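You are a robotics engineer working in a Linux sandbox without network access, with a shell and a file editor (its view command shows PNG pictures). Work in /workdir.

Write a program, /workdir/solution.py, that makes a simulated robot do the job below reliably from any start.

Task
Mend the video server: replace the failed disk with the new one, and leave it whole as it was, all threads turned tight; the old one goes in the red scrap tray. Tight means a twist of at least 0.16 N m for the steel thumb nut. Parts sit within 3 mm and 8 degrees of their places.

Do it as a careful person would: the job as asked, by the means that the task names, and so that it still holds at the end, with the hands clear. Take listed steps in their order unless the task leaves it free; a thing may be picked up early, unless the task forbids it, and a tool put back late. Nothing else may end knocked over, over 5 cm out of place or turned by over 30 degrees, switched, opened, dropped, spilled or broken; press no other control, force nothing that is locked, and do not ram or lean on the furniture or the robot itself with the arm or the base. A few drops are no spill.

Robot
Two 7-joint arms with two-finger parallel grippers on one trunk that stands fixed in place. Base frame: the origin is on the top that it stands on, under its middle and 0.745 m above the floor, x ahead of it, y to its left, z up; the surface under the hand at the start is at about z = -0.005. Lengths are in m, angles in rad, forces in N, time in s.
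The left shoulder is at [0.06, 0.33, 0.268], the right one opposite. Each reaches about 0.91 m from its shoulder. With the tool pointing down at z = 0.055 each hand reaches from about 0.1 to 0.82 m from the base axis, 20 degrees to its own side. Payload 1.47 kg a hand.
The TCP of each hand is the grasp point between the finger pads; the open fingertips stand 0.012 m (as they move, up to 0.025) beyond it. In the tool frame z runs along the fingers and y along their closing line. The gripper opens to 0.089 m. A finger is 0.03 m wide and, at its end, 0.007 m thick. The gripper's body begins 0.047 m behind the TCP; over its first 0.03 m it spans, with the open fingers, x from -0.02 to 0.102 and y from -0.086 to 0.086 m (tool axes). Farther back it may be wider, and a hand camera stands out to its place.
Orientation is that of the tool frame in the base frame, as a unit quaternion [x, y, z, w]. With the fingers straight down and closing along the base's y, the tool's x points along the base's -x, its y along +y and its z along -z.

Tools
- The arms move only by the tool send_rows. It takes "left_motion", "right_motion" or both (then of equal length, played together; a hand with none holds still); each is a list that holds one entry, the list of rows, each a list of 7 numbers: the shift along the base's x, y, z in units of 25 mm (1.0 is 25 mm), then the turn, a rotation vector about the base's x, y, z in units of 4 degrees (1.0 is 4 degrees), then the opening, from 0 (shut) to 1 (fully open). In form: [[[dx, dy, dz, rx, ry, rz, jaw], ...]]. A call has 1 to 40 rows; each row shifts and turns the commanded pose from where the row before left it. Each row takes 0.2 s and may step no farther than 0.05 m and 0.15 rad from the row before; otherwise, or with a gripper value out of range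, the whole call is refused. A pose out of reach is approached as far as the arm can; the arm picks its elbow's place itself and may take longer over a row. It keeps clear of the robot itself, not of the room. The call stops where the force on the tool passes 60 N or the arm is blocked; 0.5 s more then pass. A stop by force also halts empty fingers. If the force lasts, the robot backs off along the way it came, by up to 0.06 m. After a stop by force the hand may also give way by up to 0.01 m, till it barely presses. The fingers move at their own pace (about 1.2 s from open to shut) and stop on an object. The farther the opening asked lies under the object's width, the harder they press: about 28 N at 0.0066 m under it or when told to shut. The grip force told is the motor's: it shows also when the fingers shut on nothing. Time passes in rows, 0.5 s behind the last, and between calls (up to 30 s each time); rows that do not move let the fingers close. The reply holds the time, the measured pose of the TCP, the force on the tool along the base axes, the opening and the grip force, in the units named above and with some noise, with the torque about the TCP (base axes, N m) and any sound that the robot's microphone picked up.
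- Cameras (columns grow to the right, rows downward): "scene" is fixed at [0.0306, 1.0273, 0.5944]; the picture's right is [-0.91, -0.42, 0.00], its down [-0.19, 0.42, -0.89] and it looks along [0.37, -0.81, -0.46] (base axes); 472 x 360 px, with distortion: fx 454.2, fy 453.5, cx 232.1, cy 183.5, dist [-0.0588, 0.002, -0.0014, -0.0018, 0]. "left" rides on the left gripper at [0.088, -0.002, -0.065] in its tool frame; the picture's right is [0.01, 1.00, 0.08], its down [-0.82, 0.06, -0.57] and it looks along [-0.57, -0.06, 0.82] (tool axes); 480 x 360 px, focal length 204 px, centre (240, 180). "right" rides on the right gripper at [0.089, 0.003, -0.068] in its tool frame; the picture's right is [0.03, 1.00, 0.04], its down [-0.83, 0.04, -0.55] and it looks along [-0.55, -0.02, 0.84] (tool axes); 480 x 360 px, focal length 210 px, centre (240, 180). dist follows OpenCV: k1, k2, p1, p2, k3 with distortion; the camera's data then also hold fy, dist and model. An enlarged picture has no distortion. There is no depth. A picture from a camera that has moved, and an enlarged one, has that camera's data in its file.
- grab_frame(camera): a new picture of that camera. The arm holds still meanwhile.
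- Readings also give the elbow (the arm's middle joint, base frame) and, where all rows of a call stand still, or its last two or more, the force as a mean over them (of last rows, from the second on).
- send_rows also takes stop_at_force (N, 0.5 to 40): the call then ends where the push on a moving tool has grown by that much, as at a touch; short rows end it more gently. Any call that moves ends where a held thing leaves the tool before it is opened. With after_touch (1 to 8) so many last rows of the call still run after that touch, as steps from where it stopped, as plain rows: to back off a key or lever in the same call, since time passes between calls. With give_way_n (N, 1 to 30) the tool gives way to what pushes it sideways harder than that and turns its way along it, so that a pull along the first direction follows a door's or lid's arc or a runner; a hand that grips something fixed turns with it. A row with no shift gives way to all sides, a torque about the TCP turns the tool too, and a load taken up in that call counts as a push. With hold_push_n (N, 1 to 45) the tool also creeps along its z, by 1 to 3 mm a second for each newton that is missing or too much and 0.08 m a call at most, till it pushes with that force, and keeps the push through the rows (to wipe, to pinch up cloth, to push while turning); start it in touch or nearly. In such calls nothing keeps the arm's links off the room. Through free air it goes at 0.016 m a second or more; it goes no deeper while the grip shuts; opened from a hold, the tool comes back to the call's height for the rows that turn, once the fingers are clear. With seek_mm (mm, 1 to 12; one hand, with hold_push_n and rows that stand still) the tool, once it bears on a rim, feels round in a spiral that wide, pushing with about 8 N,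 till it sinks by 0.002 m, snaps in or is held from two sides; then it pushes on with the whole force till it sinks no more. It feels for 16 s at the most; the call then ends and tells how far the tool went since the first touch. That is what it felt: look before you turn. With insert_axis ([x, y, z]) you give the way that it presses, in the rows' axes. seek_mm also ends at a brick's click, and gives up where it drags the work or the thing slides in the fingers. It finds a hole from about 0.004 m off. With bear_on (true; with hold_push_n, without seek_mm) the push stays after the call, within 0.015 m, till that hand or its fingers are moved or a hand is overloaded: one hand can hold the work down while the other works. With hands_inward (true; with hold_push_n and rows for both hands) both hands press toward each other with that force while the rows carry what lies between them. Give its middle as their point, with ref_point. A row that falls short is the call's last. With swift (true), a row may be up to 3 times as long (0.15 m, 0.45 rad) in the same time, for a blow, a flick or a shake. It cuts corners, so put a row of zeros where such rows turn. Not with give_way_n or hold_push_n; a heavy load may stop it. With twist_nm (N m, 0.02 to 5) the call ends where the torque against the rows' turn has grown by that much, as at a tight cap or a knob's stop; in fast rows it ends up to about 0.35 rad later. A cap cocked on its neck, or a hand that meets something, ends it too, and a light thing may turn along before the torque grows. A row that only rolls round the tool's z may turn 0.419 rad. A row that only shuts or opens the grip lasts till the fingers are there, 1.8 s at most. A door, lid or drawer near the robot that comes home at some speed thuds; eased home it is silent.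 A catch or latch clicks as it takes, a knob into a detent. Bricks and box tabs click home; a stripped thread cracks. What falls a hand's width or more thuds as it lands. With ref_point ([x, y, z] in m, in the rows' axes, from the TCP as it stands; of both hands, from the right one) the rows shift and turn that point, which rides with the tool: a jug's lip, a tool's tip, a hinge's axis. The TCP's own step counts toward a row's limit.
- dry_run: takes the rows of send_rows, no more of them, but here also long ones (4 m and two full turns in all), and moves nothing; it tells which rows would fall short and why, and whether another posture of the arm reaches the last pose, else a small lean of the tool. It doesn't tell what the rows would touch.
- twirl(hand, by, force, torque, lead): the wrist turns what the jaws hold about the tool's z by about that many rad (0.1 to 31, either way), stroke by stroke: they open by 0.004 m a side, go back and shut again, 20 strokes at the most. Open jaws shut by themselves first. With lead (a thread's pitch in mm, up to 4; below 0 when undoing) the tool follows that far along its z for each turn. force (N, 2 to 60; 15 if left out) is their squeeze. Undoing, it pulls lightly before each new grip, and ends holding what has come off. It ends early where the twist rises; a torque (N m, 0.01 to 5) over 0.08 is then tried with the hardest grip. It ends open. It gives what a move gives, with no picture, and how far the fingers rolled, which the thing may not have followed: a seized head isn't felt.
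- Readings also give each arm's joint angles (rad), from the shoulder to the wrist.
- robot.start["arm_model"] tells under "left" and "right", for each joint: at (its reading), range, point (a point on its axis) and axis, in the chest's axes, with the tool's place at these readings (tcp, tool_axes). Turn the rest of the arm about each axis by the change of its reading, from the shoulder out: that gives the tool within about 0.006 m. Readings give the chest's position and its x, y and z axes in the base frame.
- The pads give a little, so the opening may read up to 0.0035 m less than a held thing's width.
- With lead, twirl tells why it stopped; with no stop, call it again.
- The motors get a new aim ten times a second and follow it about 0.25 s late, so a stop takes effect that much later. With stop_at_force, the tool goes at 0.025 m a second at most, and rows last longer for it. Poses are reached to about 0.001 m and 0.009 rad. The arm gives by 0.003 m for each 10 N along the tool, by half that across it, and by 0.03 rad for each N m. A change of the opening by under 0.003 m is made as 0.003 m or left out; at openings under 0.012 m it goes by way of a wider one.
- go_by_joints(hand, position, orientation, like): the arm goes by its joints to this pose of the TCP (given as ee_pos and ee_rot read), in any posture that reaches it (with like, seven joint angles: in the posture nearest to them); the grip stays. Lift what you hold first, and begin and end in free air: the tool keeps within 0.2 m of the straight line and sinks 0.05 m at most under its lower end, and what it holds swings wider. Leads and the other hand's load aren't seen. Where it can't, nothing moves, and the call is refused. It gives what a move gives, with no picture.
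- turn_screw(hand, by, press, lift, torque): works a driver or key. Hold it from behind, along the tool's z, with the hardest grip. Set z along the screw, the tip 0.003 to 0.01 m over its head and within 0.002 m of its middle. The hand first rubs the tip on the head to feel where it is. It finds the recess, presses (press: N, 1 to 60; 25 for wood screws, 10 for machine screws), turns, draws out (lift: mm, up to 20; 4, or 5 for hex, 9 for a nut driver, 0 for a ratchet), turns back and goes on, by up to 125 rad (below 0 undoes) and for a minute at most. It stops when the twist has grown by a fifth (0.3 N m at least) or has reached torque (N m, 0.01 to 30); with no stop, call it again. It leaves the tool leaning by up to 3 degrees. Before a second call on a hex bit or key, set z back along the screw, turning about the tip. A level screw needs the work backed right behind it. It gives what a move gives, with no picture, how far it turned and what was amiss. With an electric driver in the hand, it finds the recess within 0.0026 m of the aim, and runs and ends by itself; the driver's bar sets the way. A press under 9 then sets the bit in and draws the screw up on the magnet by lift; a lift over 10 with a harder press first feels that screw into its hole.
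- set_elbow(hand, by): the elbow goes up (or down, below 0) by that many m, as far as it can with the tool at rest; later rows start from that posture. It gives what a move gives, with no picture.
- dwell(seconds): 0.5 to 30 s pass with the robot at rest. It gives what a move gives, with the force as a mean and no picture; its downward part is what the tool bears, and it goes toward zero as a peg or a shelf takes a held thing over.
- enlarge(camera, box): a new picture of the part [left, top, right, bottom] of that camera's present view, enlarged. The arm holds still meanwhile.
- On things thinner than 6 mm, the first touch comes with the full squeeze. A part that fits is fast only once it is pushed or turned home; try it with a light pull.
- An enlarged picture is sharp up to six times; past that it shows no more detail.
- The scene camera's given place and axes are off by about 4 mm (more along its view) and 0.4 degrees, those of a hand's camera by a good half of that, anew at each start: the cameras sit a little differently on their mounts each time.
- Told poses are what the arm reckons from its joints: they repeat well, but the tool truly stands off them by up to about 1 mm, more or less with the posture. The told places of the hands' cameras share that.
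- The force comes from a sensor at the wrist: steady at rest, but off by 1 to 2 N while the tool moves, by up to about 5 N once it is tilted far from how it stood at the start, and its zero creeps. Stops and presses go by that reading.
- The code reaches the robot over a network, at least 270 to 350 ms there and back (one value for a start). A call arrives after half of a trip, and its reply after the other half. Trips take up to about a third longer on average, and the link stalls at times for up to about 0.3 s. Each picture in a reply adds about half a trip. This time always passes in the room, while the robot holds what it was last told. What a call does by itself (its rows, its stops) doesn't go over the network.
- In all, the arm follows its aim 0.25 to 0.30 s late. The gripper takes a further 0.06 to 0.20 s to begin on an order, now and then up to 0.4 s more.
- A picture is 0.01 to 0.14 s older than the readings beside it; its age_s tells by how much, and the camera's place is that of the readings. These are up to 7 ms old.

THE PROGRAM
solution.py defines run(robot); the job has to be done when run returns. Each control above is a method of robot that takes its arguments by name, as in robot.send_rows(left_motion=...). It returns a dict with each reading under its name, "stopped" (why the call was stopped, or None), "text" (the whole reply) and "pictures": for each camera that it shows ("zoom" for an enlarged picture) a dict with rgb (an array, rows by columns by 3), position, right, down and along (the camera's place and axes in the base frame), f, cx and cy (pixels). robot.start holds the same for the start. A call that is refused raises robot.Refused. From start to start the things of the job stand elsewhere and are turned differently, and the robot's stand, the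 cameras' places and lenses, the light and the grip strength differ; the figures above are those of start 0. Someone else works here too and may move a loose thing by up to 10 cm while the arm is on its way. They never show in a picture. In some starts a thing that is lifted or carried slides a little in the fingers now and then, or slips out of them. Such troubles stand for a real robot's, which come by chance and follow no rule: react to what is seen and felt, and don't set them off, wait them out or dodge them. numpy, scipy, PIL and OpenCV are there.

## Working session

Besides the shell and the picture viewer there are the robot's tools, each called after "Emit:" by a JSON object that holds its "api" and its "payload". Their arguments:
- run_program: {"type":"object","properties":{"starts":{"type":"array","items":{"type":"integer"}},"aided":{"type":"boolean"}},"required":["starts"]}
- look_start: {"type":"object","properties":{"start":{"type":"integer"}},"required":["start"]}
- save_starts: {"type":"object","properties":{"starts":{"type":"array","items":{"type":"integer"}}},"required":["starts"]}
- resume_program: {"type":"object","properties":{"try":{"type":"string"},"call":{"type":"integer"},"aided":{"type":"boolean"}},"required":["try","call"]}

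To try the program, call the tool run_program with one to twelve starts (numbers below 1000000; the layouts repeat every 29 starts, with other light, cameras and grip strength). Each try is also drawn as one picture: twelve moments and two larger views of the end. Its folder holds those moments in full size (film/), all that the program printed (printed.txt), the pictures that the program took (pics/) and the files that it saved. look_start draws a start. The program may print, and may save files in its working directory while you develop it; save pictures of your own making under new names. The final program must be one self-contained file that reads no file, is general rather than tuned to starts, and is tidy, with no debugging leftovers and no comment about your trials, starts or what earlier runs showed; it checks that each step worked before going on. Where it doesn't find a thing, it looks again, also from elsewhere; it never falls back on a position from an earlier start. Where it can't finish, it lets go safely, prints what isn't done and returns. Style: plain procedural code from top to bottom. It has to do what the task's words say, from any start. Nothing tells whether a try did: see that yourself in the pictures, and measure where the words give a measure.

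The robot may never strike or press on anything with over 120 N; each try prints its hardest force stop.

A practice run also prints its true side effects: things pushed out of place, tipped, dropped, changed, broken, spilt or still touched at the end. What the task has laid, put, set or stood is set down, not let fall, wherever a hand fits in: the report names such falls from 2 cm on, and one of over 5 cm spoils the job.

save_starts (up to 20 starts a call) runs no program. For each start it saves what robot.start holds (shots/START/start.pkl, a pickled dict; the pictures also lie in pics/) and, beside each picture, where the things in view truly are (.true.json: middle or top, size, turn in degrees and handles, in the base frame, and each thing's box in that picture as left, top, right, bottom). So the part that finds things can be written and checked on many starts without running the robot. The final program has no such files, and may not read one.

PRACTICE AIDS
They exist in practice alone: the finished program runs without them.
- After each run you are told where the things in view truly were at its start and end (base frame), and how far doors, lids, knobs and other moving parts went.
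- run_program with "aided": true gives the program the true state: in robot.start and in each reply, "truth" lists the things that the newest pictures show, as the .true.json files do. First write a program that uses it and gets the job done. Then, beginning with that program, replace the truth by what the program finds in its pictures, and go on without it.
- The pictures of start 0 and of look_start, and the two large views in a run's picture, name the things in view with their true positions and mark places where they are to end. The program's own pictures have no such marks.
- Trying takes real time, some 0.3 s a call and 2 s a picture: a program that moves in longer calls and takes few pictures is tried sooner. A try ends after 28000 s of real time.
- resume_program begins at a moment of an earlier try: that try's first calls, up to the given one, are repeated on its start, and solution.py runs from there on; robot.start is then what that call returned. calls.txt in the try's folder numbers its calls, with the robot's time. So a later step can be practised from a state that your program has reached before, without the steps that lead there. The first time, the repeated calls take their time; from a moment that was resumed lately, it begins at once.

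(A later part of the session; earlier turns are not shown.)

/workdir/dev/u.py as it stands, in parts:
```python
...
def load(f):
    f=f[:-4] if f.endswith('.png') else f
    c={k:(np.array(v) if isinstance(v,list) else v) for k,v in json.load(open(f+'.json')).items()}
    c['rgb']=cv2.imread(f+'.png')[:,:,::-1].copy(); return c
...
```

```bash
cd /workdir && cat dev/base.py; echo ------; cat dev/u.py; echo ------; cat dev/sheet.py; echo -----; cat dev/f.sh; echo ----; cat dev/t1.py
```

```text
import numpy as np, cv2, pickle
from scipy.spatial.transform import Rotation as Rot
DOWN=Rot.from_quat([0,1,0,0])
def ori(yaw=0,pitch=0):
    return Rot.from_euler('z',yaw,degrees=True)*Rot.from_euler('y',pitch,degrees=True)*DOWN
S={}
SH={'left':np.array([0.06,0.33]),'right':np.array([0.06,-0.33])}
def init(robot):
    S['r']=robot; S['last']=robot.start
    if 'left_ee_pos' not in robot.start: S['last']=robot.dwell(seconds=0.5)
    for h in('left','right'):
        r=S['last']; S[h]=dict(j=min(1,r[h+'_grip_width']/0.089) if r[h+'_grip_force']<5 else 0); sync(h,r)
def az(h,p): return np.degrees(np.arctan2(p[1]-SH[h][1],p[0]-SH[h][0]))
def yaw_of(R):
    x=R.apply([-1,0,0]); return np.degrees(np.arctan2(x[1],x[0]))
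def show(h,r,tag=''):
    S['last']=r
    ex=[l for l in r['text'].split('\n') if not l.startswith(('chest','right_','left_','time','stops so')) and 'joints allow' not in l]
    print(f"{r['time_s']:.0f}",h[0],tag,np.round(np.array(r[h+'_ee_pos'])*1000,1).tolist(),round(yaw_of(Rot.from_quat(r[h+'_ee_rot'])),1),'F',r[h+'_wrist_force'],'T',r[h+'_ft_torque'],'w',r[h+'_grip_width'],r[h+'_grip_force'],'q',[round(r[h+'_joint angles'][i],2) for i in(0,2,6)],'|'.join(e[:110] for e in ex))
def go(h,p=None,yaw=None,w=None,step=0.04,astep=8,hold=0,**kw):
    s=S[h]
    p=s['p'] if p is None else np.array(p,float); j=s['j'] if w is None else min(1,w/0.089)
    y0=yaw_of(s['R']); y1=y0 if yaw is None else yaw
    a0,a1=az(h,s['p']),az(h,p)
    rel=180+(1 if h=='left' else -1)*np.degrees(S['last'][h+'_joint angles'][6]); rel+=(y0-a0-rel+180)%360-180
    dy=(a1+(y1-a1)%360)-(a0+rel) if yaw is not None else 0
    fix=(ori(y0)*s['R'].inv()).as_rotvec()
    d=p-s['p']
    n=int(max(1,np.ceil(np.linalg.norm(d)/step),np.ceil(abs(dy)/astep)))
    rows=np.array([list(d/n/0.025)+[0,0,dy/n/4,j]]*n+[[0]*6+[j]]*hold); rows[0,3:6]+=np.degrees(fix)/4
    rows=rows.tolist()
    while rows:
        r=S['r'].send_rows(**{h+'_motion':[rows[:40]]},**kw); rows=rows[40:]
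        if r['stopped']: break
    s.update(p=p,R=ori(y1),j=j)
    show(h,r)
    if r['stopped'] or 'hold_push_n' in kw or 'give_way_n' in kw: sync(h,r)
    if 'out of reach' in r['text'] or 'blocked' in r['text']: raise RuntimeError('short')
    return r
def byj(h,p,yaw):
    a=np.radians(az(h,p)); sg=1 if h=='right' else -1
    q7=-sg*((np.radians(yaw)-a)%(2*np.pi)-np.pi)
    r=S['r'].go_by_joints(hand=h,position=list(map(float,p)),orientation=ori(yaw).as_quat().tolist(),like=[sg*a,-0.4,0,2.2,0,1.4,float(q7)])
    S[h].update(p=np.array(p,float),R=ori(yaw)); show(h,r,'byj'); return r
def sync(h,r):
    S[h].update(p=np.array(r[h+'_ee_pos']),R=Rot.from_quat(r[h+'_ee_rot']))
def proj(c,P):
    d=np.array(P)-c['position']; z=d@c['along']
    return np.array([c['cx']+c['f']*(d@c['right'])/z,c['cy']+c['f']*(d@c['down'])/z])
def zoom(h,c,P,w):
    u,v=proj(c,P)
    u=np.clip(u,w/2,480-w/2); v=np.clip(v,w*3/8,360-w*3/8)
    return S['r'].enlarge(camera=h,box=[int(u-w/2),int(v-w*3/8),int(u+w/2),int(v+w*3/8)])
def grab(h,*names):
    r=S['r'].grab_frame(camera=h)
    for t in r.get('truth',[]):
        if any(n in t['name'] for n in names): print('   T',t)
    return r['pictures'][h]
def truth(r,name):
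    return [t for t in r['truth'] if t['name']==name]
def tw(h,**k):
    r=S['r'].twirl(hand=h,**k); sync(h,r); S[h]['j']=r[h+'_grip_width']/0.089
    show(h,r,'TWIRL'); return r
def rows(h,rr,tag='',**kw):
    r=S['r'].send_rows(**{h+'_motion':[[[0,0,dz/0.025,0,0,a/4,w/0.089] for dz,a,w in rr]]},**kw)
    S[h]['p']=S[h]['p']+[0,0,sum(x[0] for x in rr)]; S[h]['R']=Rot.from_euler('z',sum(x[1] for x in rr),degrees=True)*S[h]['R']; S[h]['j']=rr[-1][2]/0.089
    if r['stopped'] or 'hold_push_n' in kw or 'give_way_n' in kw: sync(h,r)
    show(h,r,tag); return r
------
import json,numpy as np,cv2,glob,re
def load(f):
    f=f[:-4] if f.endswith('.png') else f
    c={k:(np.array(v) if isinstance(v,list) else v) for k,v in json.load(open(f+'.json')).items()}
    c['rgb']=cv2.imread(f+'.png')[:,:,::-1].copy(); return c
def proj(c,P):
    d=np.asarray(P)-c['position']; z=d@c['along']
    return np.stack([c['cx']+c['f']*(d@c['right'])/z,c['cy']+c['f']*(d@c['down'])/z],-1)
def ortho(c,o,U,V,w,h,res,grid=0.005):
    a,b=np.meshgrid((np.arange(w)-w/2)*res,(np.arange(h)-h/2)*res)
    q=proj(c,np.array(o)+a[...,None]*np.array(U)+b[...,None]*np.array(V)).astype(np.float32)-0.5
    im=cv2.remap(c['rgb'][:,:,::-1],q[...,0],q[...,1],cv2.INTER_CUBIC)
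    return (255*(im/255.)**0.7).astype(np.uint8)
def ax(y):
    a=np.radians(y); return np.array([np.cos(a),np.sin(a),0]),np.array([-np.sin(a),np.cos(a),0])
def draw(G,cam,items,size=None,label=''):
    im=cam['rgb'][:,:,::-1].copy(); im=cv2.resize(im,None,fx=2,fy=2)
    for model,pose in items:
        e=model((cam['position']-pose[0])@pose[1])
        for q in G['project'](cam,pose[0]+e[:,:3]@pose[1].T)*2: cv2.circle(im,(int(q[0]),int(q[1])),2,(0,255,0),-1)
    im=im[::-1,::-1].copy(); cv2.putText(im,label,(5,30),0,1,(0,255,255),2)
    return cv2.resize(im,size or (480,360),interpolation=cv2.INTER_AREA)
def sheet(ims,cols,out='dev/s.png'):
    ims=list(ims)
    while len(ims)%cols: ims.append(np.zeros_like(ims[0]))
    cv2.imwrite(out,np.vstack([np.hstack(ims[i:i+cols]) for i in range(0,len(ims),cols)]))
def src():
    G={}; exec(''.join(open(f).read() for f in sorted(glob.glob('src/*.py'))),G); return G
np.set_printoptions(precision=2,suppress=True,linewidth=200)
------
import sys,glob,cv2,numpy as np,os
# sheet.py out cols rot files...
out,cols,rot=sys.argv[1],int(sys.argv[2]),int(sys.argv[3]); fs=sys.argv[4:]
ims=[]
for f in fs:
    im=cv2.imread(f)
    if im.shape[:2]!=(360,480): im=cv2.resize(im,(480,360),interpolation=cv2.INTER_AREA)
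    if rot: im=im[::-1,::-1].copy()
    cv2.putText(im,'/'.join(f.split('/')[1:]).replace('pics/','')[:-4],(5,18),0,0.55,(0,255,255),1); ims.append(im)
while len(ims)%cols: ims.append(np.zeros((360,480,3),np.uint8))
cv2.imwrite(out,np.vstack([np.hstack(ims[i:i+cols]) for i in range(0,len(ims),cols)]))
-----
sed 's/ q \[[^]]*\]//; s/stopped in row \([0-9]*\) ([a-z]* hand): the/STOP\1/; s/ the commanded.*//; s/changed by as much as was asked//; s/, /,/g' | cut -c1-150
----
import sys,time; sys.path.insert(0,'dev')
from u import *
G=src(); globals().update({k:v for k,v in G.items() if not k.startswith('__')})
ims=[]
for s,C,yaw in((1,[0.377,0.136,0.1935],-8),(2,[0.325,0.114,0.194],4),(3,[0.335,0.076,0.195],7)):
    fs=sorted(glob.glob(f'runs/012_start{s}/pics/*.png'))[3:]; C=np.array(C); T=(C,turned(yaw))
    def rep(n,c,m,f,ref):
        p,q=f[0]; print(s,n,(p[0]-ref)*1000,angles_of(p[1]),[round(float(x[1]),2) for x in f],round(time.time()-t,1)); 
        if s==int(sys.argv[1]): ims.append(draw(G,c,[(m,p)],label=n))
    c=load(fs[0]); t=time.time()
    rep('server',c,closed_server_edges,match(c,closed_server_edges,np.array([0.35,0.08,0.193]),0.18,0.004,[turned(y) for y in np.arange(-30,31,2.5)],SHIFT_SPIN),C)
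    for i,y in((2,STUD_Y),(6,-STUD_Y)):
        c=load(fs[i]); t=time.time(); n=point_of(T,0,y,NUT_HIGH)
        rep('nut',c,nut_top_edges,match(c,nut_top_edges,n,0.008,0.0005,[np.eye(3)],SHIFT),n)
        c=load(fs[i-1]); f=match(c,nut_top_edges,n,0.02,0.0008,[np.eye(3)],SHIFT); print('   unzoomed',(f[0][0][0]-n)*1000,[round(float(x[1]),2) for x in f])
    c=load(fs[4]); n=point_of(T,0,STUD_Y,STUD_HIGH); t=time.time()
    rep('stud',c,stud_edges,match(c,stud_edges,n,0.008,0.0004,[np.eye(3)],SLIDE),n)
    c=load(fs[10]); t=time.time()
    rep('lid',c,lid_edges,match(c,lid_edges,C,0.01,0.001,[turned(yaw+y) for y in(-2,0,2)],SHIFT_SPIN),C)
    c=load(fs[11]); t=time.time(); n=point_of(T,0,0.018,-DISK_SUNK)
    rep('disk',c,disk_top_edges,match(c,disk_top_edges,n,0.01,0.001,[turned(yaw+y) for y in(-2,0,2)],SHIFT_SPIN),n)
sheet(ims,3)
```

```bash
cd /workdir && cat dev/aided1.py | sed -n '60,200p'; ls runs/012_start1 runs/012_start1/pics | head -100
```

```text
    return [t for t in r['truth'] if t['name']==name]
def tw(h,**k):
    r=S['r'].twirl(hand=h,**k); sync(h,r); S[h]['j']=r[h+'_grip_width']/0.089
    show(h,r,'TWIRL'); return r
def rows(h,rr,tag='',**kw):
    r=S['r'].send_rows(**{h+'_motion':[[[0,0,dz/0.025,0,0,a/4,w/0.089] for dz,a,w in rr]]},**kw)
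    S[h]['p']=S[h]['p']+[0,0,sum(x[0] for x in rr)]; S[h]['R']=Rot.from_euler('z',sum(x[1] for x in rr),degrees=True)*S[h]['R']; S[h]['j']=rr[-1][2]/0.089
    if r['stopped'] or 'hold_push_n' in kw or 'give_way_n' in kw: sync(h,r)
    show(h,r,tag); return r
def find(h,name,near=None):
    r=S['r'].grab_frame(camera=h); S['pic']=r['pictures'][h]
    T=[t for t in r['truth'] if t['name']==name and 'centre' in t]
    if near is not None: T.sort(key=lambda t:np.linalg.norm(np.array(t['centre'][:2])-near[:2]))
    print('   T',name,[(t['centre'],t['yaw'],t['tilt']) for t in T])
    return T[0]
def P(xy,z): return np.array([xy[0],xy[1],z])
def carry(h,*a,**k):
    r=go(h,*a,**k)
    if r[h+'_grip_width']<0.005:
        S['r'].dwell(seconds=2); grab('scene',''); raise RuntimeError('slip')
    return r
def run(robot):
    init(robot); L,R='left','right'
    tray=[t for t in truth(robot.start,'red scrap tray') if 'top' in t][0]
    nd=truth(robot.start,'new disk')[0]
    go(R,[0.33,-0.3,0.33],-40)
    go(L,[0.34,0.08,0.37],0)
    s=find(L,'video server'); C=np.array(s['centre'][:2]); Z=s['foot_top_z'][0]; yaw=s['yaw']+90
    X=np.array([np.cos(np.radians(yaw)),np.sin(np.radians(yaw))]); Y=np.array([-X[1],X[0]])
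    studs=[C+0.094*Y,C-0.094*Y]; parks=[C+0.21*Y+0.11*X,C+0.27*Y+0.11*X]
    n=11; A=250
    for p,pk in zip(studs,parks):
        a=az(L,p)
        go(L,P(p,Z+0.255),a+55,w=0.04); c=grab(L); zoom(L,c,P(p,Z+0.2),80)
        go(L,P(p,Z+0.217))
        for k in range(12):
            r=rows(L,([(-0.0015,0,0)] if k>7 else [])+([(0,0,0.034)]+[(0,-A/n,0.034)]*n if k else [])+[(0,0,0)]+[(0.001*A/360/n,A/n,0)]*n+([(0.0015,0,0),(0,0,0)] if k>6 else []))
            if k>6 and r['left_wrist_force'][2]>-1.0: break
        go(L,S[L]['p']+[0,0,0.012],step=0.004,stop_at_force=5)
        c=grab(L); zoom(L,c,P(p,Z+0.21),120)
        carry(L,P(p,Z+0.25),120)
        carry(L,P(pk,Z+0.25)); carry(L,P(pk,Z+0.04))
        go(L,P(pk,Z+0.02),step=0.002,stop_at_force=3); go(L,w=0.045); go(L,P(pk,Z+0.255))
    go(L,P(C,Z+0.255),yaw+90); grab(L)
    go(L,P(C-0.01*Y,Z+0.216)); go(L,w=0); grab(L)
    carry(L,P(C-0.01*Y,Z+0.24),step=0.006)
    lp=C+0.27*Y
    carry(L,P(lp,Z+0.24)); carry(L,P(lp,Z+0.04))
    go(L,P(lp,Z+0.02),step=0.002,stop_at_force=3); go(L,w=0.045); go(L,P(lp+0.05*Y,Z+0.15))
    go(R,P(C,Z+0.285),yaw)
    b=np.array(find(R,'failed disk')['centre'][:2]); zoom(R,S['pic'],P(C,Z+0.17),200)
    go(R,P(b,Z+0.225),yaw,w=0.021,hold=2)
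    go(R,P(b,Z+0.187),step=0.005,stop_at_force=4); go(R,w=0)
    c=grab(R)
    for i in range(5): go(R,S[R]['p']+[0,0,0.003])
    carry(R,P(b,Z+0.385),step=0.02); find(R,'video server')
    t=np.array(tray['top'][:2])
    carry(R,P(t,Z+0.385),-30); carry(R,P(t,Z+0.195))
    go(R,P(t,Z+0.165),step=0.002,stop_at_force=6); go(R,w=0.04); go(R,P(t,Z+0.27)); find(R,'failed disk')
    go(R,P(b+0.06*X,Z+0.255),yaw); c=grab(R); zoom(R,c,P(b,Z+0.14),200); zoom(R,c,P(b,Z+0.02),100)
    d=np.array(nd['centre'][:2])
    go(R,P(d,Z+0.255),nd['yaw']+90,w=0.03); nd=find(R,'new disk'); d=np.array(nd['centre'][:2])
    go(R,P(d,Z+0.175),step=0.02); go(R,w=0); grab(R)
    carry(R,P(d,Z+0.385),step=0.02)
    carry(R,P(b,Z+0.385),yaw); e=np.array(find(R,'new disk')['centre'][:2])-b
    carry(R,P(b-e,Z+0.35))
    for z in (0.32,0.29,0.25,0.2,0.18): go(R,P(b-e,Z+z),step=0.005,stop_at_force=10)
    find(R,'new disk')
    go(R,P(b-e,Z+0.17),step=0.002,stop_at_force=35); find(R,'new disk')
    go(R,w=0.021); go(R,P(b,Z+0.285)); go(R,P(C,Z+0.285),w=0.089); find(R,'new disk'); zoom(R,S['pic'],P(C,Z+0.17),200)
    go(R,[0.33,-0.3,0.33],-40)
    go(L,P(lp,Z+0.12)); l=find(L,'server lid'); lp=np.array(l['centre'][:2]); ly=np.radians(l['yaw']+180); g=lp-0.01*np.array([np.cos(ly),np.sin(ly)])
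    go(L,P(g,Z+0.06),l['yaw']+180); go(L,P(g,Z+0.031)); go(L,w=0)
    carry(L,P(g,Z+0.24)); carry(L,P(C-0.01*Y,Z+0.24),yaw+90); e=np.array(find(L,'server lid')['centre'][:2])-C
    go(L,P(C-0.01*Y-e,Z+0.234)); grab(L)
    go(L,P(C-0.01*Y-e,Z+0.21),step=0.002,stop_at_force=4); go(L,w=0.045); go(L,P(C,Z+0.255)); find(L,'server lid')
    for i,(p,pk) in enumerate(zip(studs,parks)):
        a=az(L,p)
        go(L,P(pk,Z+0.255),120,w=0.045); go(L,P(pk,Z+0.08)); pk=np.array(find(L,'steel thumb nut',pk)['centre'][:2]); zoom(L,S['pic'],P(pk,Z+0.012),80)
        go(L,P(pk,Z+0.06)); go(L,P(pk,Z+0.029)); go(L,w=0)
        carry(L,P(pk,Z+0.25)); carry(L,P(p,Z+0.25),a+305); e=np.array(find(L,'steel thumb nut',p)['centre'][:2])-p; zoom(L,S['pic'],P(p,Z+0.21),120)
        go(L,P(p-e,Z+0.232))
        go(L,P(p-e,Z+0.215),step=0.002,stop_at_force=3); find(L,'steel thumb nut',p)
        rows(L,[(-0.001,0,0),(0,0,0)])
        for k in range(12 if i==0 else 7):
            r=rows(L,([(0,0,0.034)]+[(0,A/n,0.034)]*n+[(0,0,0)] if k else [])+[(-0.001*A/360/n,-A/n,0)]*n,twist_nm=0.1)
            if k in(0,3,6): find(L,'steel thumb nut',p)
            if r['stopped']: break
        find(L,'steel thumb nut',p)
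        if i==0:
            for k in range(4):
                r=rows(L,[(0,-2,0),(0,0,0)])
                if abs(r['left_ft_torque'][2])>0.25: break
        else: print(tw(L,by=15,force=20,torque=0.25,lead=1.0)['text'][-250:])
        go(L,w=0.045); go(L,P(p,Z+0.255)); find(L,'steel thumb nut',p)
    go(L,[0.33,0.35,0.36],90)
runs/012_start1:
calls.txt
film
film.png
pics
printed.txt
solution.py

runs/012_start1/pics:
000_left.json
000_left.png
000_right.json
000_right.png
000_scene.json
000_scene.png
003_left.json
003_left.png
006_left.json
006_left.png
007_zoom.json
007_zoom.png
028_left.json
028_left.png
029_zoom.json
029_zoom.png
040_left.json
040_left.png
041_zoom.json
041_zoom.png
062_left.json
062_left.png
063_zoom.json
063_zoom.png
073_left.json
073_left.png
076_left.json
076_left.png
085_right.json
085_right.png
086_zoom.json
086_zoom.png
091_right.json
091_right.png
099_right.json
099_right.png
106_right.json
106_right.png
108_right.json
108_right.png
109_zoom.json
109_zoom.png
110_zoom.json
110_zoom.png
112_right.json
112_right.png
116_right.json
116_right.png
119_right.json
119_right.png
127_right.json
127_right.png
130_right.json
130_right.png
134_right.json
134_right.png
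135_zoom.json
135_zoom.png
138_left.json
138_left.png
145_left.json
145_left.png
147_left.json
147_left.png
151_left.json
151_left.png
155_left.json
155_left.png
156_zoom.json
156_zoom.png
162_left.json
162_left.png
163_zoom.json
163_zoom.png
167_left.json
167_left.png
170_left.json
170_left.png
175_left.json
175_left.png
180_left.json
180_left.png
183_left.json
183_left.png
190_left.json
190_left.png
193_left.json
193_left.png
194_zoom.json
194_zoom.png
201_left.json
```

```bash
cd /workdir && python3 dev/sheet.py dev/s.png 3 1 $(ls runs/012_start1/pics/*.png | sed -n '4,12p')
```

```text
(no output)
```

View /workdir/dev/s.png

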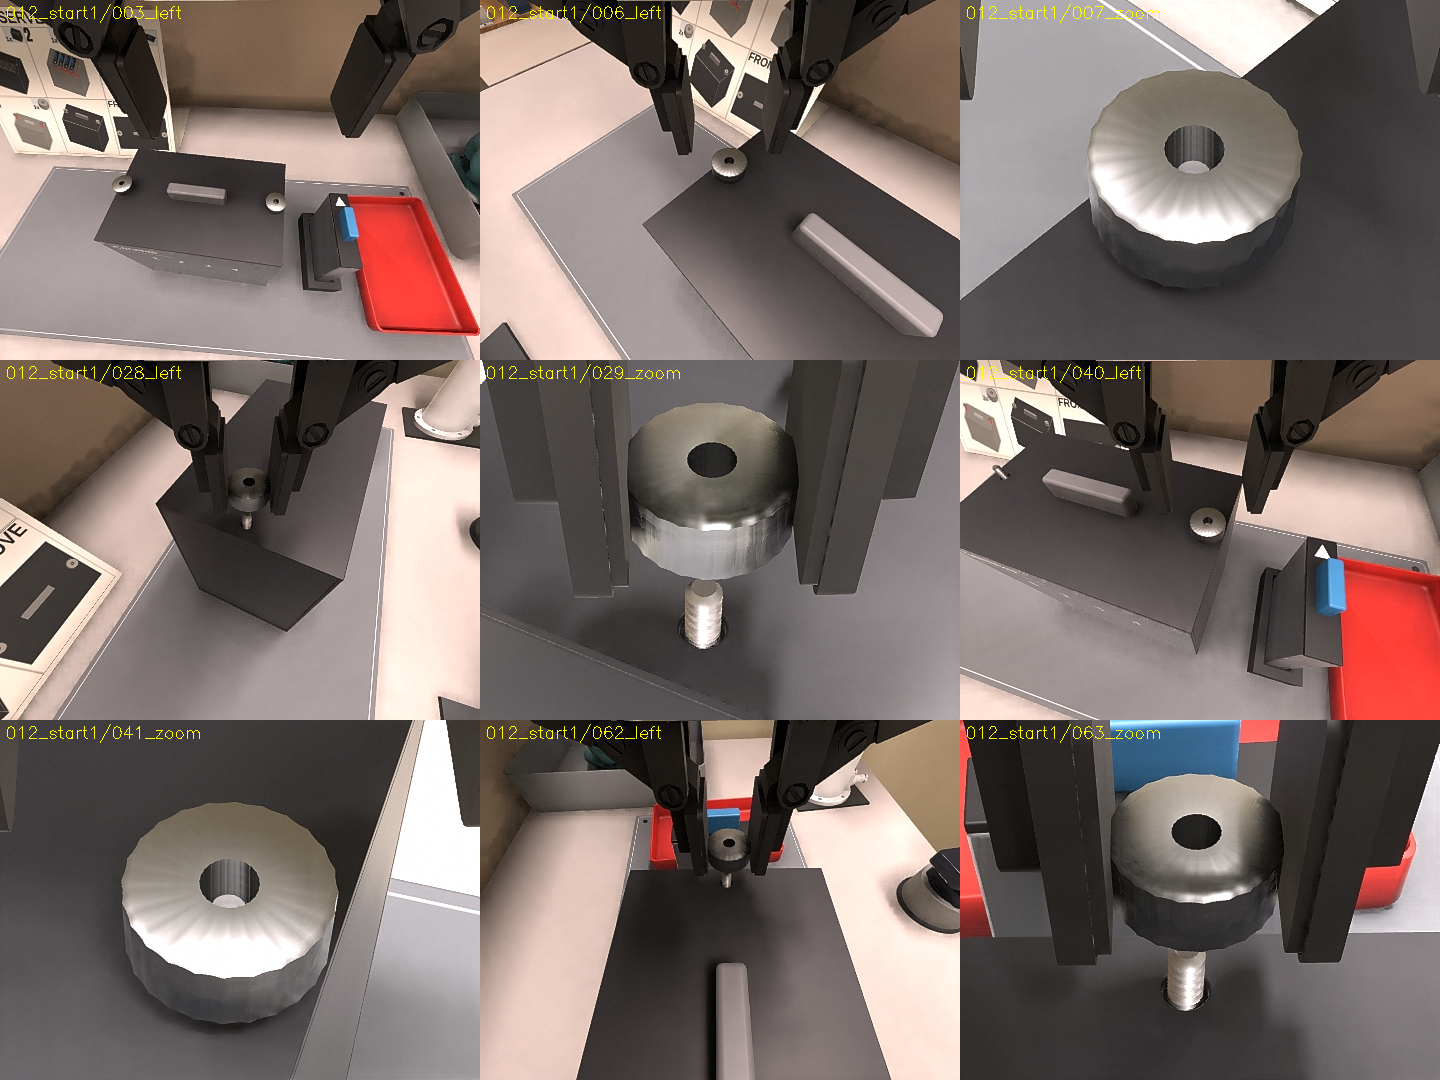

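```bash
cd /workdir && python3 dev/sheet.py dev/s.png 3 1 $(for n in 076_left 085_right 091_right 099_right 106_right 108_right 112_right 119_right 138_left; do echo runs/012_start1/pics/$n.png; done)
```

```text
(no output)
```

View /workdir/dev/s.png

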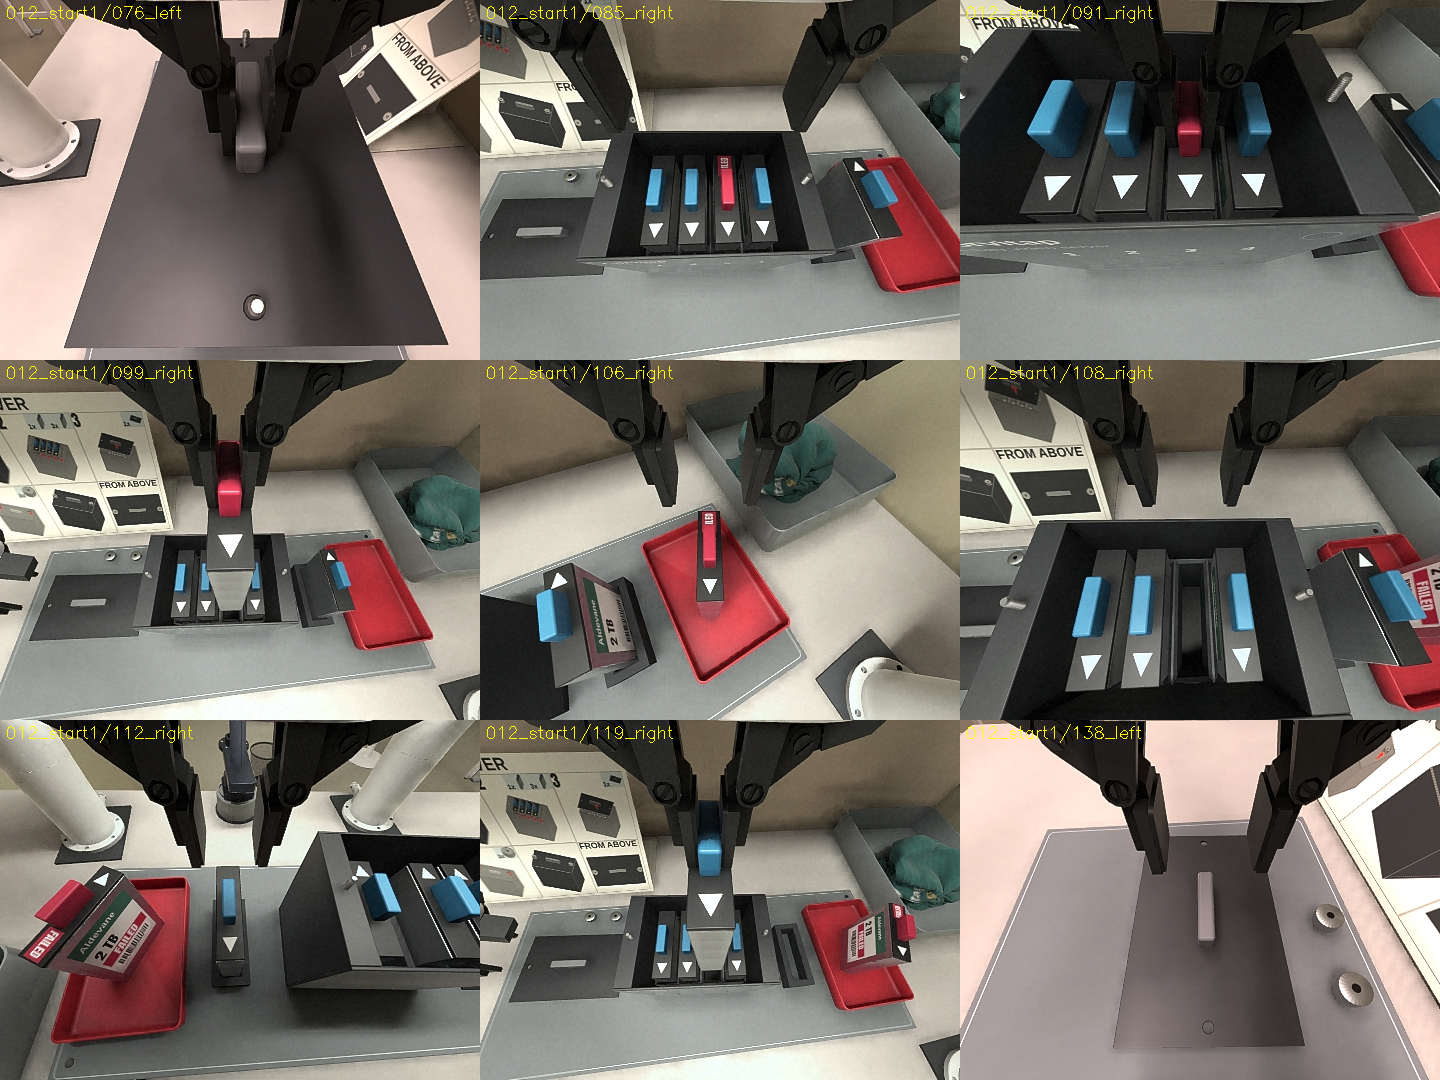

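```bash
cd /workdir && grep -v '   T ' runs/012_start1/printed.txt | sh dev/f.sh | sed -n '1,32p'; python3 - <<'E'
import pickle
s=pickle.load(open('shots/1/start.pkl','rb'))
print({k:(v if k not in('pictures','arm_model','text') else '..') for k,v in s.items()})
print({k:(v if k!='rgb' else v.shape) for k,v in s['pictures']['left'].items()})
E
```

```text
2 r  [329.7,-300.2,329.7] -40.0 F [-0.2,0.0,0.2] T [-0.01,-0.01,0.01] w 0.0888 0.1 
4 l  [339.4,79.7,370.1] 0.0 F [0.1,-0.3,0.1] T [0.04,0.01,0.0] w 0.0888 0.0 
6 l  [389.9,229.7,260.4] 38.3 F [0.0,-0.3,0.0] T [0.04,-0.01,0.0] w 0.0396 0.0 
8 l  [390.3,229.4,222.2] 38.2 F [0.1,0.1,0.4] T [-0.02,0.02,0.01] w 0.0396 0.1 
12 l  [390.8,230.3,222.9] -71.4 F [1.5,1.9,1.0] T [0.1,0.06,-0.02] w 0.0231 28.3 
19 l  [390.7,230.5,223.7] -71.4 F [2.6,4.1,0.2] T [0.06,0.04,-0.01] w 0.0238 27.8 
26 l  [390.5,230.6,224.6] -71.6 F [3.2,1.9,-0.3] T [0.04,-0.03,-0.01] w 0.0241 27.5 
34 l  [390.6,230.6,225.9] -71.6 F [2.6,3.9,-0.2] T [0.08,-0.02,-0.01] w 0.0231 28.1 
41 l  [390.5,230.3,227.4] -71.6 F [2.8,2.5,0.0] T [0.03,0.02,-0.01] w 0.0241 27.6 
48 l  [390.4,230.4,228.1] -71.4 F [3.1,2.1,-0.1] T [0.03,-0.03,-0.02] w 0.0238 27.6 
55 l  [390.4,230.4,229.1] -71.6 F [1.7,3.4,0.0] T [0.08,-0.04,-0.01] w 0.0231 27.6 
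63 l  [390.2,230.5,230.7] -71.4 F [4.2,2.0,-4.6] T [0.14,-0.04,0.01] w 0.0241 28.2 
71 l  [390.1,230.3,232.8] -71.5 F [1.7,2.9,-0.9] T [0.08,-0.02,0.01] w 0.0238 28.0 
73 l  [390.0,229.1,245.7] -71.9 F [-0.1,-0.2,-0.7] T [0.02,-0.02,0.0] w 0.0238 28.1 
79 l  [389.6,228.7,259.1] 120.0 F [0.1,-0.1,-0.3] T [0.01,0.0,0.0] w 0.0238 28.0 
81 l  [514.9,328.7,258.6] 120.3 F [-0.1,-0.4,-0.2] T [0.05,-0.01,0.01] w 0.0238 27.7 
83 l  [515.4,328.8,48.7] 120.3 F [-0.4,-0.3,-0.2] T [0.05,-0.05,-0.01] w 0.0238 27.9 
86 l  [515.5,328.1,37.1] 120.1 F [0.3,0.2,0.3] T [0.0,0.03,0.0] w 0.0238 27.7 STOP8 force on the tool ;
87 l  [515.3,327.9,37.2] 120.1 F [0.1,-0.3,0.0] T [0.04,0.01,0.0] w 0.0449 0.0 
90 l  [513.8,328.8,259.5] 120.1 F [0.2,-0.1,-0.2] T [0.0,0.04,-0.01] w 0.0449 0.1 
93 l  [363.6,43.5,259.7] 11.4 F [0.2,-0.6,-0.2] T [0.08,0.03,0.0] w 0.0396 0.1 
95 l  [363.8,43.6,221.8] 11.4 F [0.2,0.1,0.2] T [-0.02,0.02,0.0] w 0.0396 0.0 
99 l  [363.7,43.0,222.7] -98.5 F [-0.4,-0.8,0.3] T [-0.05,0.01,0.0] w 0.0238 27.7 
106 l  [363.6,43.2,223.9] -98.3 F [2.5,-1.2,0.3] T [-0.04,0.02,-0.02] w 0.0238 27.5 
113 l  [363.7,43.5,224.7] -98.0 F [3.5,-2.2,0.0] T [-0.01,0.0,-0.01] w 0.0241 27.9 
120 l  [363.9,43.6,226.1] -98.3 F [3.0,-0.7,0.0] T [0.0,0.02,-0.01] w 0.0238 27.1 
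127 l  [363.9,43.3,226.5] -98.4 F [0.8,-1.5,-0.3] T [-0.01,-0.01,0.0] w 0.0238 27.9 
134 l  [363.7,43.6,227.6] -98.1 F [2.7,-1.9,0.2] T [0.01,-0.02,-0.02] w 0.0241 28.0 
141 l  [363.6,43.5,229.1] -98.3 F [0.0,0.0,0.5] T [0.05,-0.03,-0.01] w 0.0231 28.1 
149 l  [363.8,43.4,230.1] -98.6 F [0.9,-0.9,-5.5] T [-0.03,-0.03,0.01] w 0.0238 27.7 
156 l  [363.6,43.6,233.0] -98.5 F [0.1,-0.2,-0.5] T [0.03,-0.04,0.0] w 0.0241 27.1 
158 l  [363.0,44.0,245.3] -98.5 F [0.1,-0.3,-0.4] T [0.04,0.02,0.0] w 0.0241 27.4 
{'stopped': None, 'text': '..', 'time_s': 0.0, 'left_ee_pos': [0.3352, 0.203, 0.3709], 'left_ee_rot': [0.0, 1.0, -0.001, 0.001], 'left_wrist_force': [0.0, 0.0, 0.1], 'left_ft_torque': [0.0, 0.0, 0.0], 'left_grip_width': 0.0888, 'left_grip_force': 0.0, 'left_joint angles': [0.981, -0.637, -0.363, 2.149, -0.213, 1.595, -2.463], 'left_elbow': [0.001, 0.452, 0.5329], 'right_ee_pos': [0.3127, -0.07, 0.4264], 'right_ee_rot': [0.0, 1.0, 0.0, 0.0], 'right_wrist_force': [0.1, -0.1, -0.2], 'right_ft_torque': [0.02, 0.01, 0.0], 'right_grip_width': 0.0888, 'right_grip_force': 0.0, 'right_joint angles': [0.737, -0.335, 0.047, 1.805, 0.016, 1.67, -2.358], 'right_elbow': [0.0239, -0.36, 0.5621], 'chest position': [0.0001, -0.0001, 0.2678], 'chest axes': [[1.0, 0.0, 0.0], [0.0, 1.0, 0.0], [0.0, 0.0, 1.0]], 'pictures': '..', 'arm_model': '..'}
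{'position': array([0.2487, 0.2093, 0.4366]), 'right': array([ 1.7e-03,  1.0e+00, -5.0e-04]), 'down': array([ 0.8495, -0.0011,  0.5276]), 'along': array([ 0.5276, -0.0013, -0.8495]), 'f': 218.2, 'cx': 240.0, 'cy': 180.0, 'age_s': 0.047, 'rgb': (360, 480, 3)}
```

```bash
cd /workdir && python3 - <<'E'
import pickle
s=pickle.load(open('shots/1/start.pkl','rb'))
m=s['arm_model']['right']
print(m if len(str(m))<1500 else str(m)[:1500])
E
grep -v '   T ' runs/012_start1/printed.txt | sh dev/f.sh | sed -n '38,100p' | cut -c1-130; grep -h 'stopped in' runs/012_start1/printed.txt | head -2 | cut -c120-400; grep '   T ' runs/012_start1/printed.txt | head -3
```

```text
{'at': [0.73688, -0.33458, 0.04782, 1.80537, 0.01553, 1.67011, -2.35811], 'range': [[-3.05433, 3.05433], [-2.02458, 2.05949], [-3.05433, 3.05433], [-0.05236, 3.15905], [-3.05433, 3.05433], [-1.65806, 3.10669], [-3.05433, 3.05433]], 'point': [[0.06, -0.33, 0.0], [0.06, -0.33, 0.0], [-0.0113, -0.3947, 0.2768], [0.0237, -0.3595, 0.294], [0.2588, -0.1236, 0.4052], [0.2588, -0.1236, 0.4052], [0.3127, -0.0699, 0.3082]], 'axis': [[0.0, 0.0, 1.0], [-0.6719, 0.7406, 0.0], [-0.2433, -0.2207, 0.9445], [-0.7046, 0.7094, -0.0157], [0.7049, 0.7023, 0.0995], [-0.7058, 0.7084, -0.0002], [0.0004, 0.0001, -1.0]], 'slides': [False, False, False, False, False, False, False], 'tcp': [0.3127, -0.0699, 0.1584], 'tool_axes': [[-1.0, -0.0001, -0.0004], [-0.0001, 1.0, 0.0001], [0.0004, 0.0001, -1.0]]}
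175 l  [522.6,388.4,260.6] 119.8 F [-0.3,0.0,-0.1] T [0.0,-0.04,0.0] w 0.0449 0.0 
177 l  [376.3,136.0,260.1] 82.0 F [0.0,-0.3,0.1] T [0.05,0.01,0.0] w 0.0449 0.1 
179 l  [375.0,126.5,220.9] 82.0 F [0.2,-0.5,-0.2] T [0.07,0.04,0.0] w 0.0449 0.0 
181 l  [375.2,126.7,221.3] 82.0 F [0.3,-0.8,0.1] T [0.15,0.02,0.0] w 0.0139 28.1 
183 l  [375.3,126.7,245.1] 82.0 F [-0.2,-0.6,-1.9] T [0.08,-0.03,0.0] w 0.0139 27.6 
187 l  [414.5,403.9,245.4] 82.1 F [-0.2,-0.3,-1.5] T [0.03,-0.02,0.0] w 0.0139 27.7 
190 l  [414.8,404.3,45.0] 82.1 F [-0.3,-0.6,-1.5] T [0.08,-0.04,0.0] w 0.0139 27.2 
192 l  [414.5,404.5,36.5] 82.1 F [0.0,-0.5,-1.6] T [0.05,0.0,0.01] w 0.0139 28.2 STOP7 force on the tool ;
193 l  [414.8,404.5,36.3] 82.1 F [-0.2,-0.5,0.0] T [0.07,-0.03,0.01] w 0.0455 0.1 
195 l  [421.4,452.9,154.8] 82.1 F [0.2,-0.5,0.2] T [0.08,0.05,0.0] w 0.0455 0.0 
198 r  [376.6,136.0,290.3] -8.0 F [-0.4,-0.2,0.5] T [0.05,-0.05,0.0] w 0.0888 0.1 
201 r  [373.9,118.6,230.5] -8.1 F [0.0,-0.2,0.1] T [0.04,0.01,0.0] w 0.0208 0.0 
204 r  [374.0,119.0,191.3] -8.1 F [-0.1,-0.3,0.2] T [0.05,0.0,0.0] w 0.0208 0.1 
205 r  [374.0,118.8,191.6] -8.1 F [-0.3,-1.4,0.6] T [0.04,0.0,-0.01] w 0.0119 27.9 
207 r  [374.0,118.8,191.6] -8.1 F [1.6,1.9,-5.8] T [0.06,-0.04,-0.02] w 0.0119 28.0 
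208 r  [374.0,118.8,191.6] -8.1 F [2.6,3.7,-12.0] T [0.14,-0.1,-0.03] w 0.0119 28.0 
209 r  [374.2,119.0,200.0] -8.1 F [0.3,0.7,-5.8] T [0.17,0.01,0.01] w 0.0119 28.2 heard: pop
210 r  [373.6,118.6,203.7] -8.0 F [-0.3,0.0,-4.8] T [0.01,-0.03,0.01] w 0.0119 27.8 
211 r  [373.5,118.5,206.6] -8.1 F [0.1,-0.3,-4.6] T [0.06,0.02,0.02] w 0.0119 27.5 
214 r  [373.6,118.8,389.6] -8.0 F [-0.1,0.0,-4.9] T [0.03,0.01,0.01] w 0.0119 28.2 
218 r  [339.0,-199.8,389.2] -29.7 F [-0.2,0.0,-4.7] T [0.01,-0.01,0.02] w 0.0119 27.7 
220 r  [339.1,-199.7,199.9] -29.5 F [-0.1,-0.2,-4.7] T [0.03,0.03,-0.01] w 0.0119 27.9 
223 r  [340.2,-199.9,183.5] -29.7 F [-0.1,-0.2,-2.2] T [0.03,0.02,0.0] w 0.0119 28.0 STOP11 force on the tool ;
224 r  [340.2,-199.9,183.5] -29.7 F [-0.2,-0.1,0.1] T [0.02,0.0,0.02] w 0.0396 0.1 
226 r  [338.5,-200.0,275.0] -29.5 F [-0.3,-0.2,-0.1] T [0.04,-0.02,0.01] w 0.0396 0.1 
229 r  [432.4,110.8,258.8] -8.3 F [-0.5,-0.4,0.0] T [0.05,-0.04,0.02] w 0.0396 0.0 
237 r  [352.2,-54.6,259.5] 174.5 F [-0.3,-0.4,0.4] T [0.05,-0.01,0.01] w 0.0297 0.1 
239 r  [352.8,-55.1,179.6] 174.7 F [-0.1,-0.2,0.3] T [0.04,0.02,0.01] w 0.0297 0.1 
241 r  [352.7,-55.1,179.8] 174.7 F [-0.1,-0.1,0.2] T [0.02,0.07,0.03] w 0.0119 27.9 
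244 r  [352.4,-55.0,390.2] 174.6 F [-0.4,-0.3,-4.5] T [0.05,-0.05,0.0] w 0.0119 28.4 
250 r  [375.5,120.5,389.9] -8.3 F [-0.1,-0.2,-3.9] T [0.04,0.0,0.01] w 0.0119 27.7 
252 r  [373.3,119.4,355.1] -8.3 F [-0.4,-0.2,-4.2] T [0.04,-0.03,0.02] w 0.0119 27.8 
255 r  [373.4,119.4,324.1] -8.3 F [-0.2,0.0,-4.2] T [0.03,-0.01,0.01] w 0.0119 28.0 
257 r  [373.8,119.2,294.3] -8.3 F [0.1,-0.1,-4.2] T [0.01,0.03,0.01] w 0.0119 27.9 
260 r  [373.7,119.2,254.2] -8.3 F [-0.1,-0.3,-4.1] T [0.04,0.0,0.01] w 0.0119 27.9 
263 r  [373.5,119.0,204.1] -8.3 F [-0.1,-0.2,-4.0] T [0.04,0.02,0.0] w 0.0119 27.8 
265 r  [373.9,120.1,192.7] -8.3 F [0.1,-0.2,-1.8] T [0.02,0.01,0.01] w 0.0119 28.1 STOP5 force on the tool ;
268 r  [373.5,120.1,192.0] -8.3 F [-3.2,-5.6,22.5] T [-0.3,0.27,0.05] w 0.0119 27.8 
271 r  [373.4,119.8,192.8] -8.3 F [-0.1,0.2,-0.1] T [-0.01,0.02,0.0] w 0.0208 0.1 
273 r  [373.2,117.2,289.4] -8.3 F [0.0,-0.5,-0.3] T [0.1,0.02,0.0] w 0.0208 0.0 
274 r  [377.0,135.3,289.4] -8.1 F [-0.2,-0.3,-0.3] T [0.04,-0.01,0.0] w 0.0888 0.1 
279 r  [330.1,-300.6,329.3] -39.6 F [0.2,0.2,0.0] T [-0.01,0.06,0.0] w 0.0888 0.2 
280 l  [414.6,402.3,124.3] 82.1 F [-0.1,-0.6,-0.1] T [0.07,-0.01,0.0] w 0.0455 0.1 
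282 l  [413.9,404.0,64.7] 82.1 F [0.0,-0.3,0.6] T [0.05,-0.02,0.0] w 0.0455 0.0 
284 l  [413.7,404.1,35.3] 82.1 F [-0.1,-0.3,0.1] T [0.05,-0.02,0.01] w 0.0455 0.1 
285 l  [413.7,404.0,35.4] 82.1 F [-1.1,-0.7,1.4] T [0.08,0.16,0.03] w 0.0139 28.2 
288 l  [413.0,404.2,244.0] 82.1 F [-0.1,-0.7,-1.5] T [0.11,0.0,-0.01] w 0.0139 28.3 
290 l  [376.1,124.6,244.5] 82.1 F [0.1,-0.6,-1.4] T [0.07,0.01,0.0] w 0.0139 28.2 
292 l  [376.1,125.3,238.4] 82.1 F [-0.1,-0.4,-1.5] T [0.04,-0.01,0.01] w 0.0139 28.5 
295 l  [376.2,125.4,227.7] 82.1 F [-0.1,0.1,0.1] T [0.22,0.02,-0.02] w 0.0139 27.3 STOP9 force on the tool ;
296 l  [376.2,125.4,227.7] 82.1 F [0.1,-0.2,0.4] T [0.03,0.01,0.0] w 0.0455 0.1 
298 l  [377.2,136.2,260.3] 82.1 F [-0.1,-0.7,-0.4] T [0.1,-0.01,0.0] w 0.0455 0.0 
301 l  [514.1,327.6,259.9] 119.6 F [-0.2,-0.7,0.1] T [0.1,-0.04,0.0] w 0.0455 0.0 
304 l  [515.3,328.0,85.0] 119.6 F [-0.4,-0.7,0.1] T [0.11,-0.07,0.0] w 0.0455 0.1 
306 l  [513.7,328.8,65.7] 119.6 F [-0.1,-0.6,0.3] T [0.09,-0.02,0.01] w 0.0455 0.0 
307 l  [513.9,328.9,34.2] 119.7 F [0.1,-0.5,-0.3] T [0.07,0.01,0.0] w 0.0455 0.1 
309 l  [513.7,328.8,34.0] 119.6 F [-0.4,-0.7,-0.1] T [0.09,-0.01,0.0] w 0.0238 27.4 
311 l  [512.8,329.2,254.9] 119.7 F [-0.1,-0.7,-0.6] T [0.1,-0.02,0.0] w 0.0238 27.5 
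316 l  [390.5,230.2,255.3] -72.2 F [-0.1,-0.7,-0.3] T [0.09,-0.01,0.0] w 0.0238 28.2 
318 l  [390.2,229.2,237.5] -72.2 F [-0.1,-0.6,-0.3] T [0.09,-0.01,0.0] w 0.0238 27.7 
321 l  [390.4,229.3,227.8] -72.2 F [-0.1,-0.6,0.2] T [0.14,-0.03,0.01] w 0.0231 27.8 STOP7 force on the tool ;
323 l  [390.4,229.3,227.8] -72.3 F [-0.7,-0.5,2.7] T [0.14,0.02,-0.01] w 0.0231 28.7 
326 l  [390.6,229.9,226.8] 37.9 F [-2.5,2.0,3.6] T [0.14,-0.19,0.02] w 0.0231 27.8 
 8 (left hand): the force on the tool changed by as much as was asked; the commanded pose now li
d in row 8 (left hand): the force on the tool changed by as much as was asked; the commanded pose now li
   T video server [([0.377, 0.136, 0.105], -98.0, 0)]
   T failed disk [([0.374, 0.119, 0.102], -98.0, 0)]
   T video server [([0.377, 0.137, 0.105], -98.0, 0)]
```

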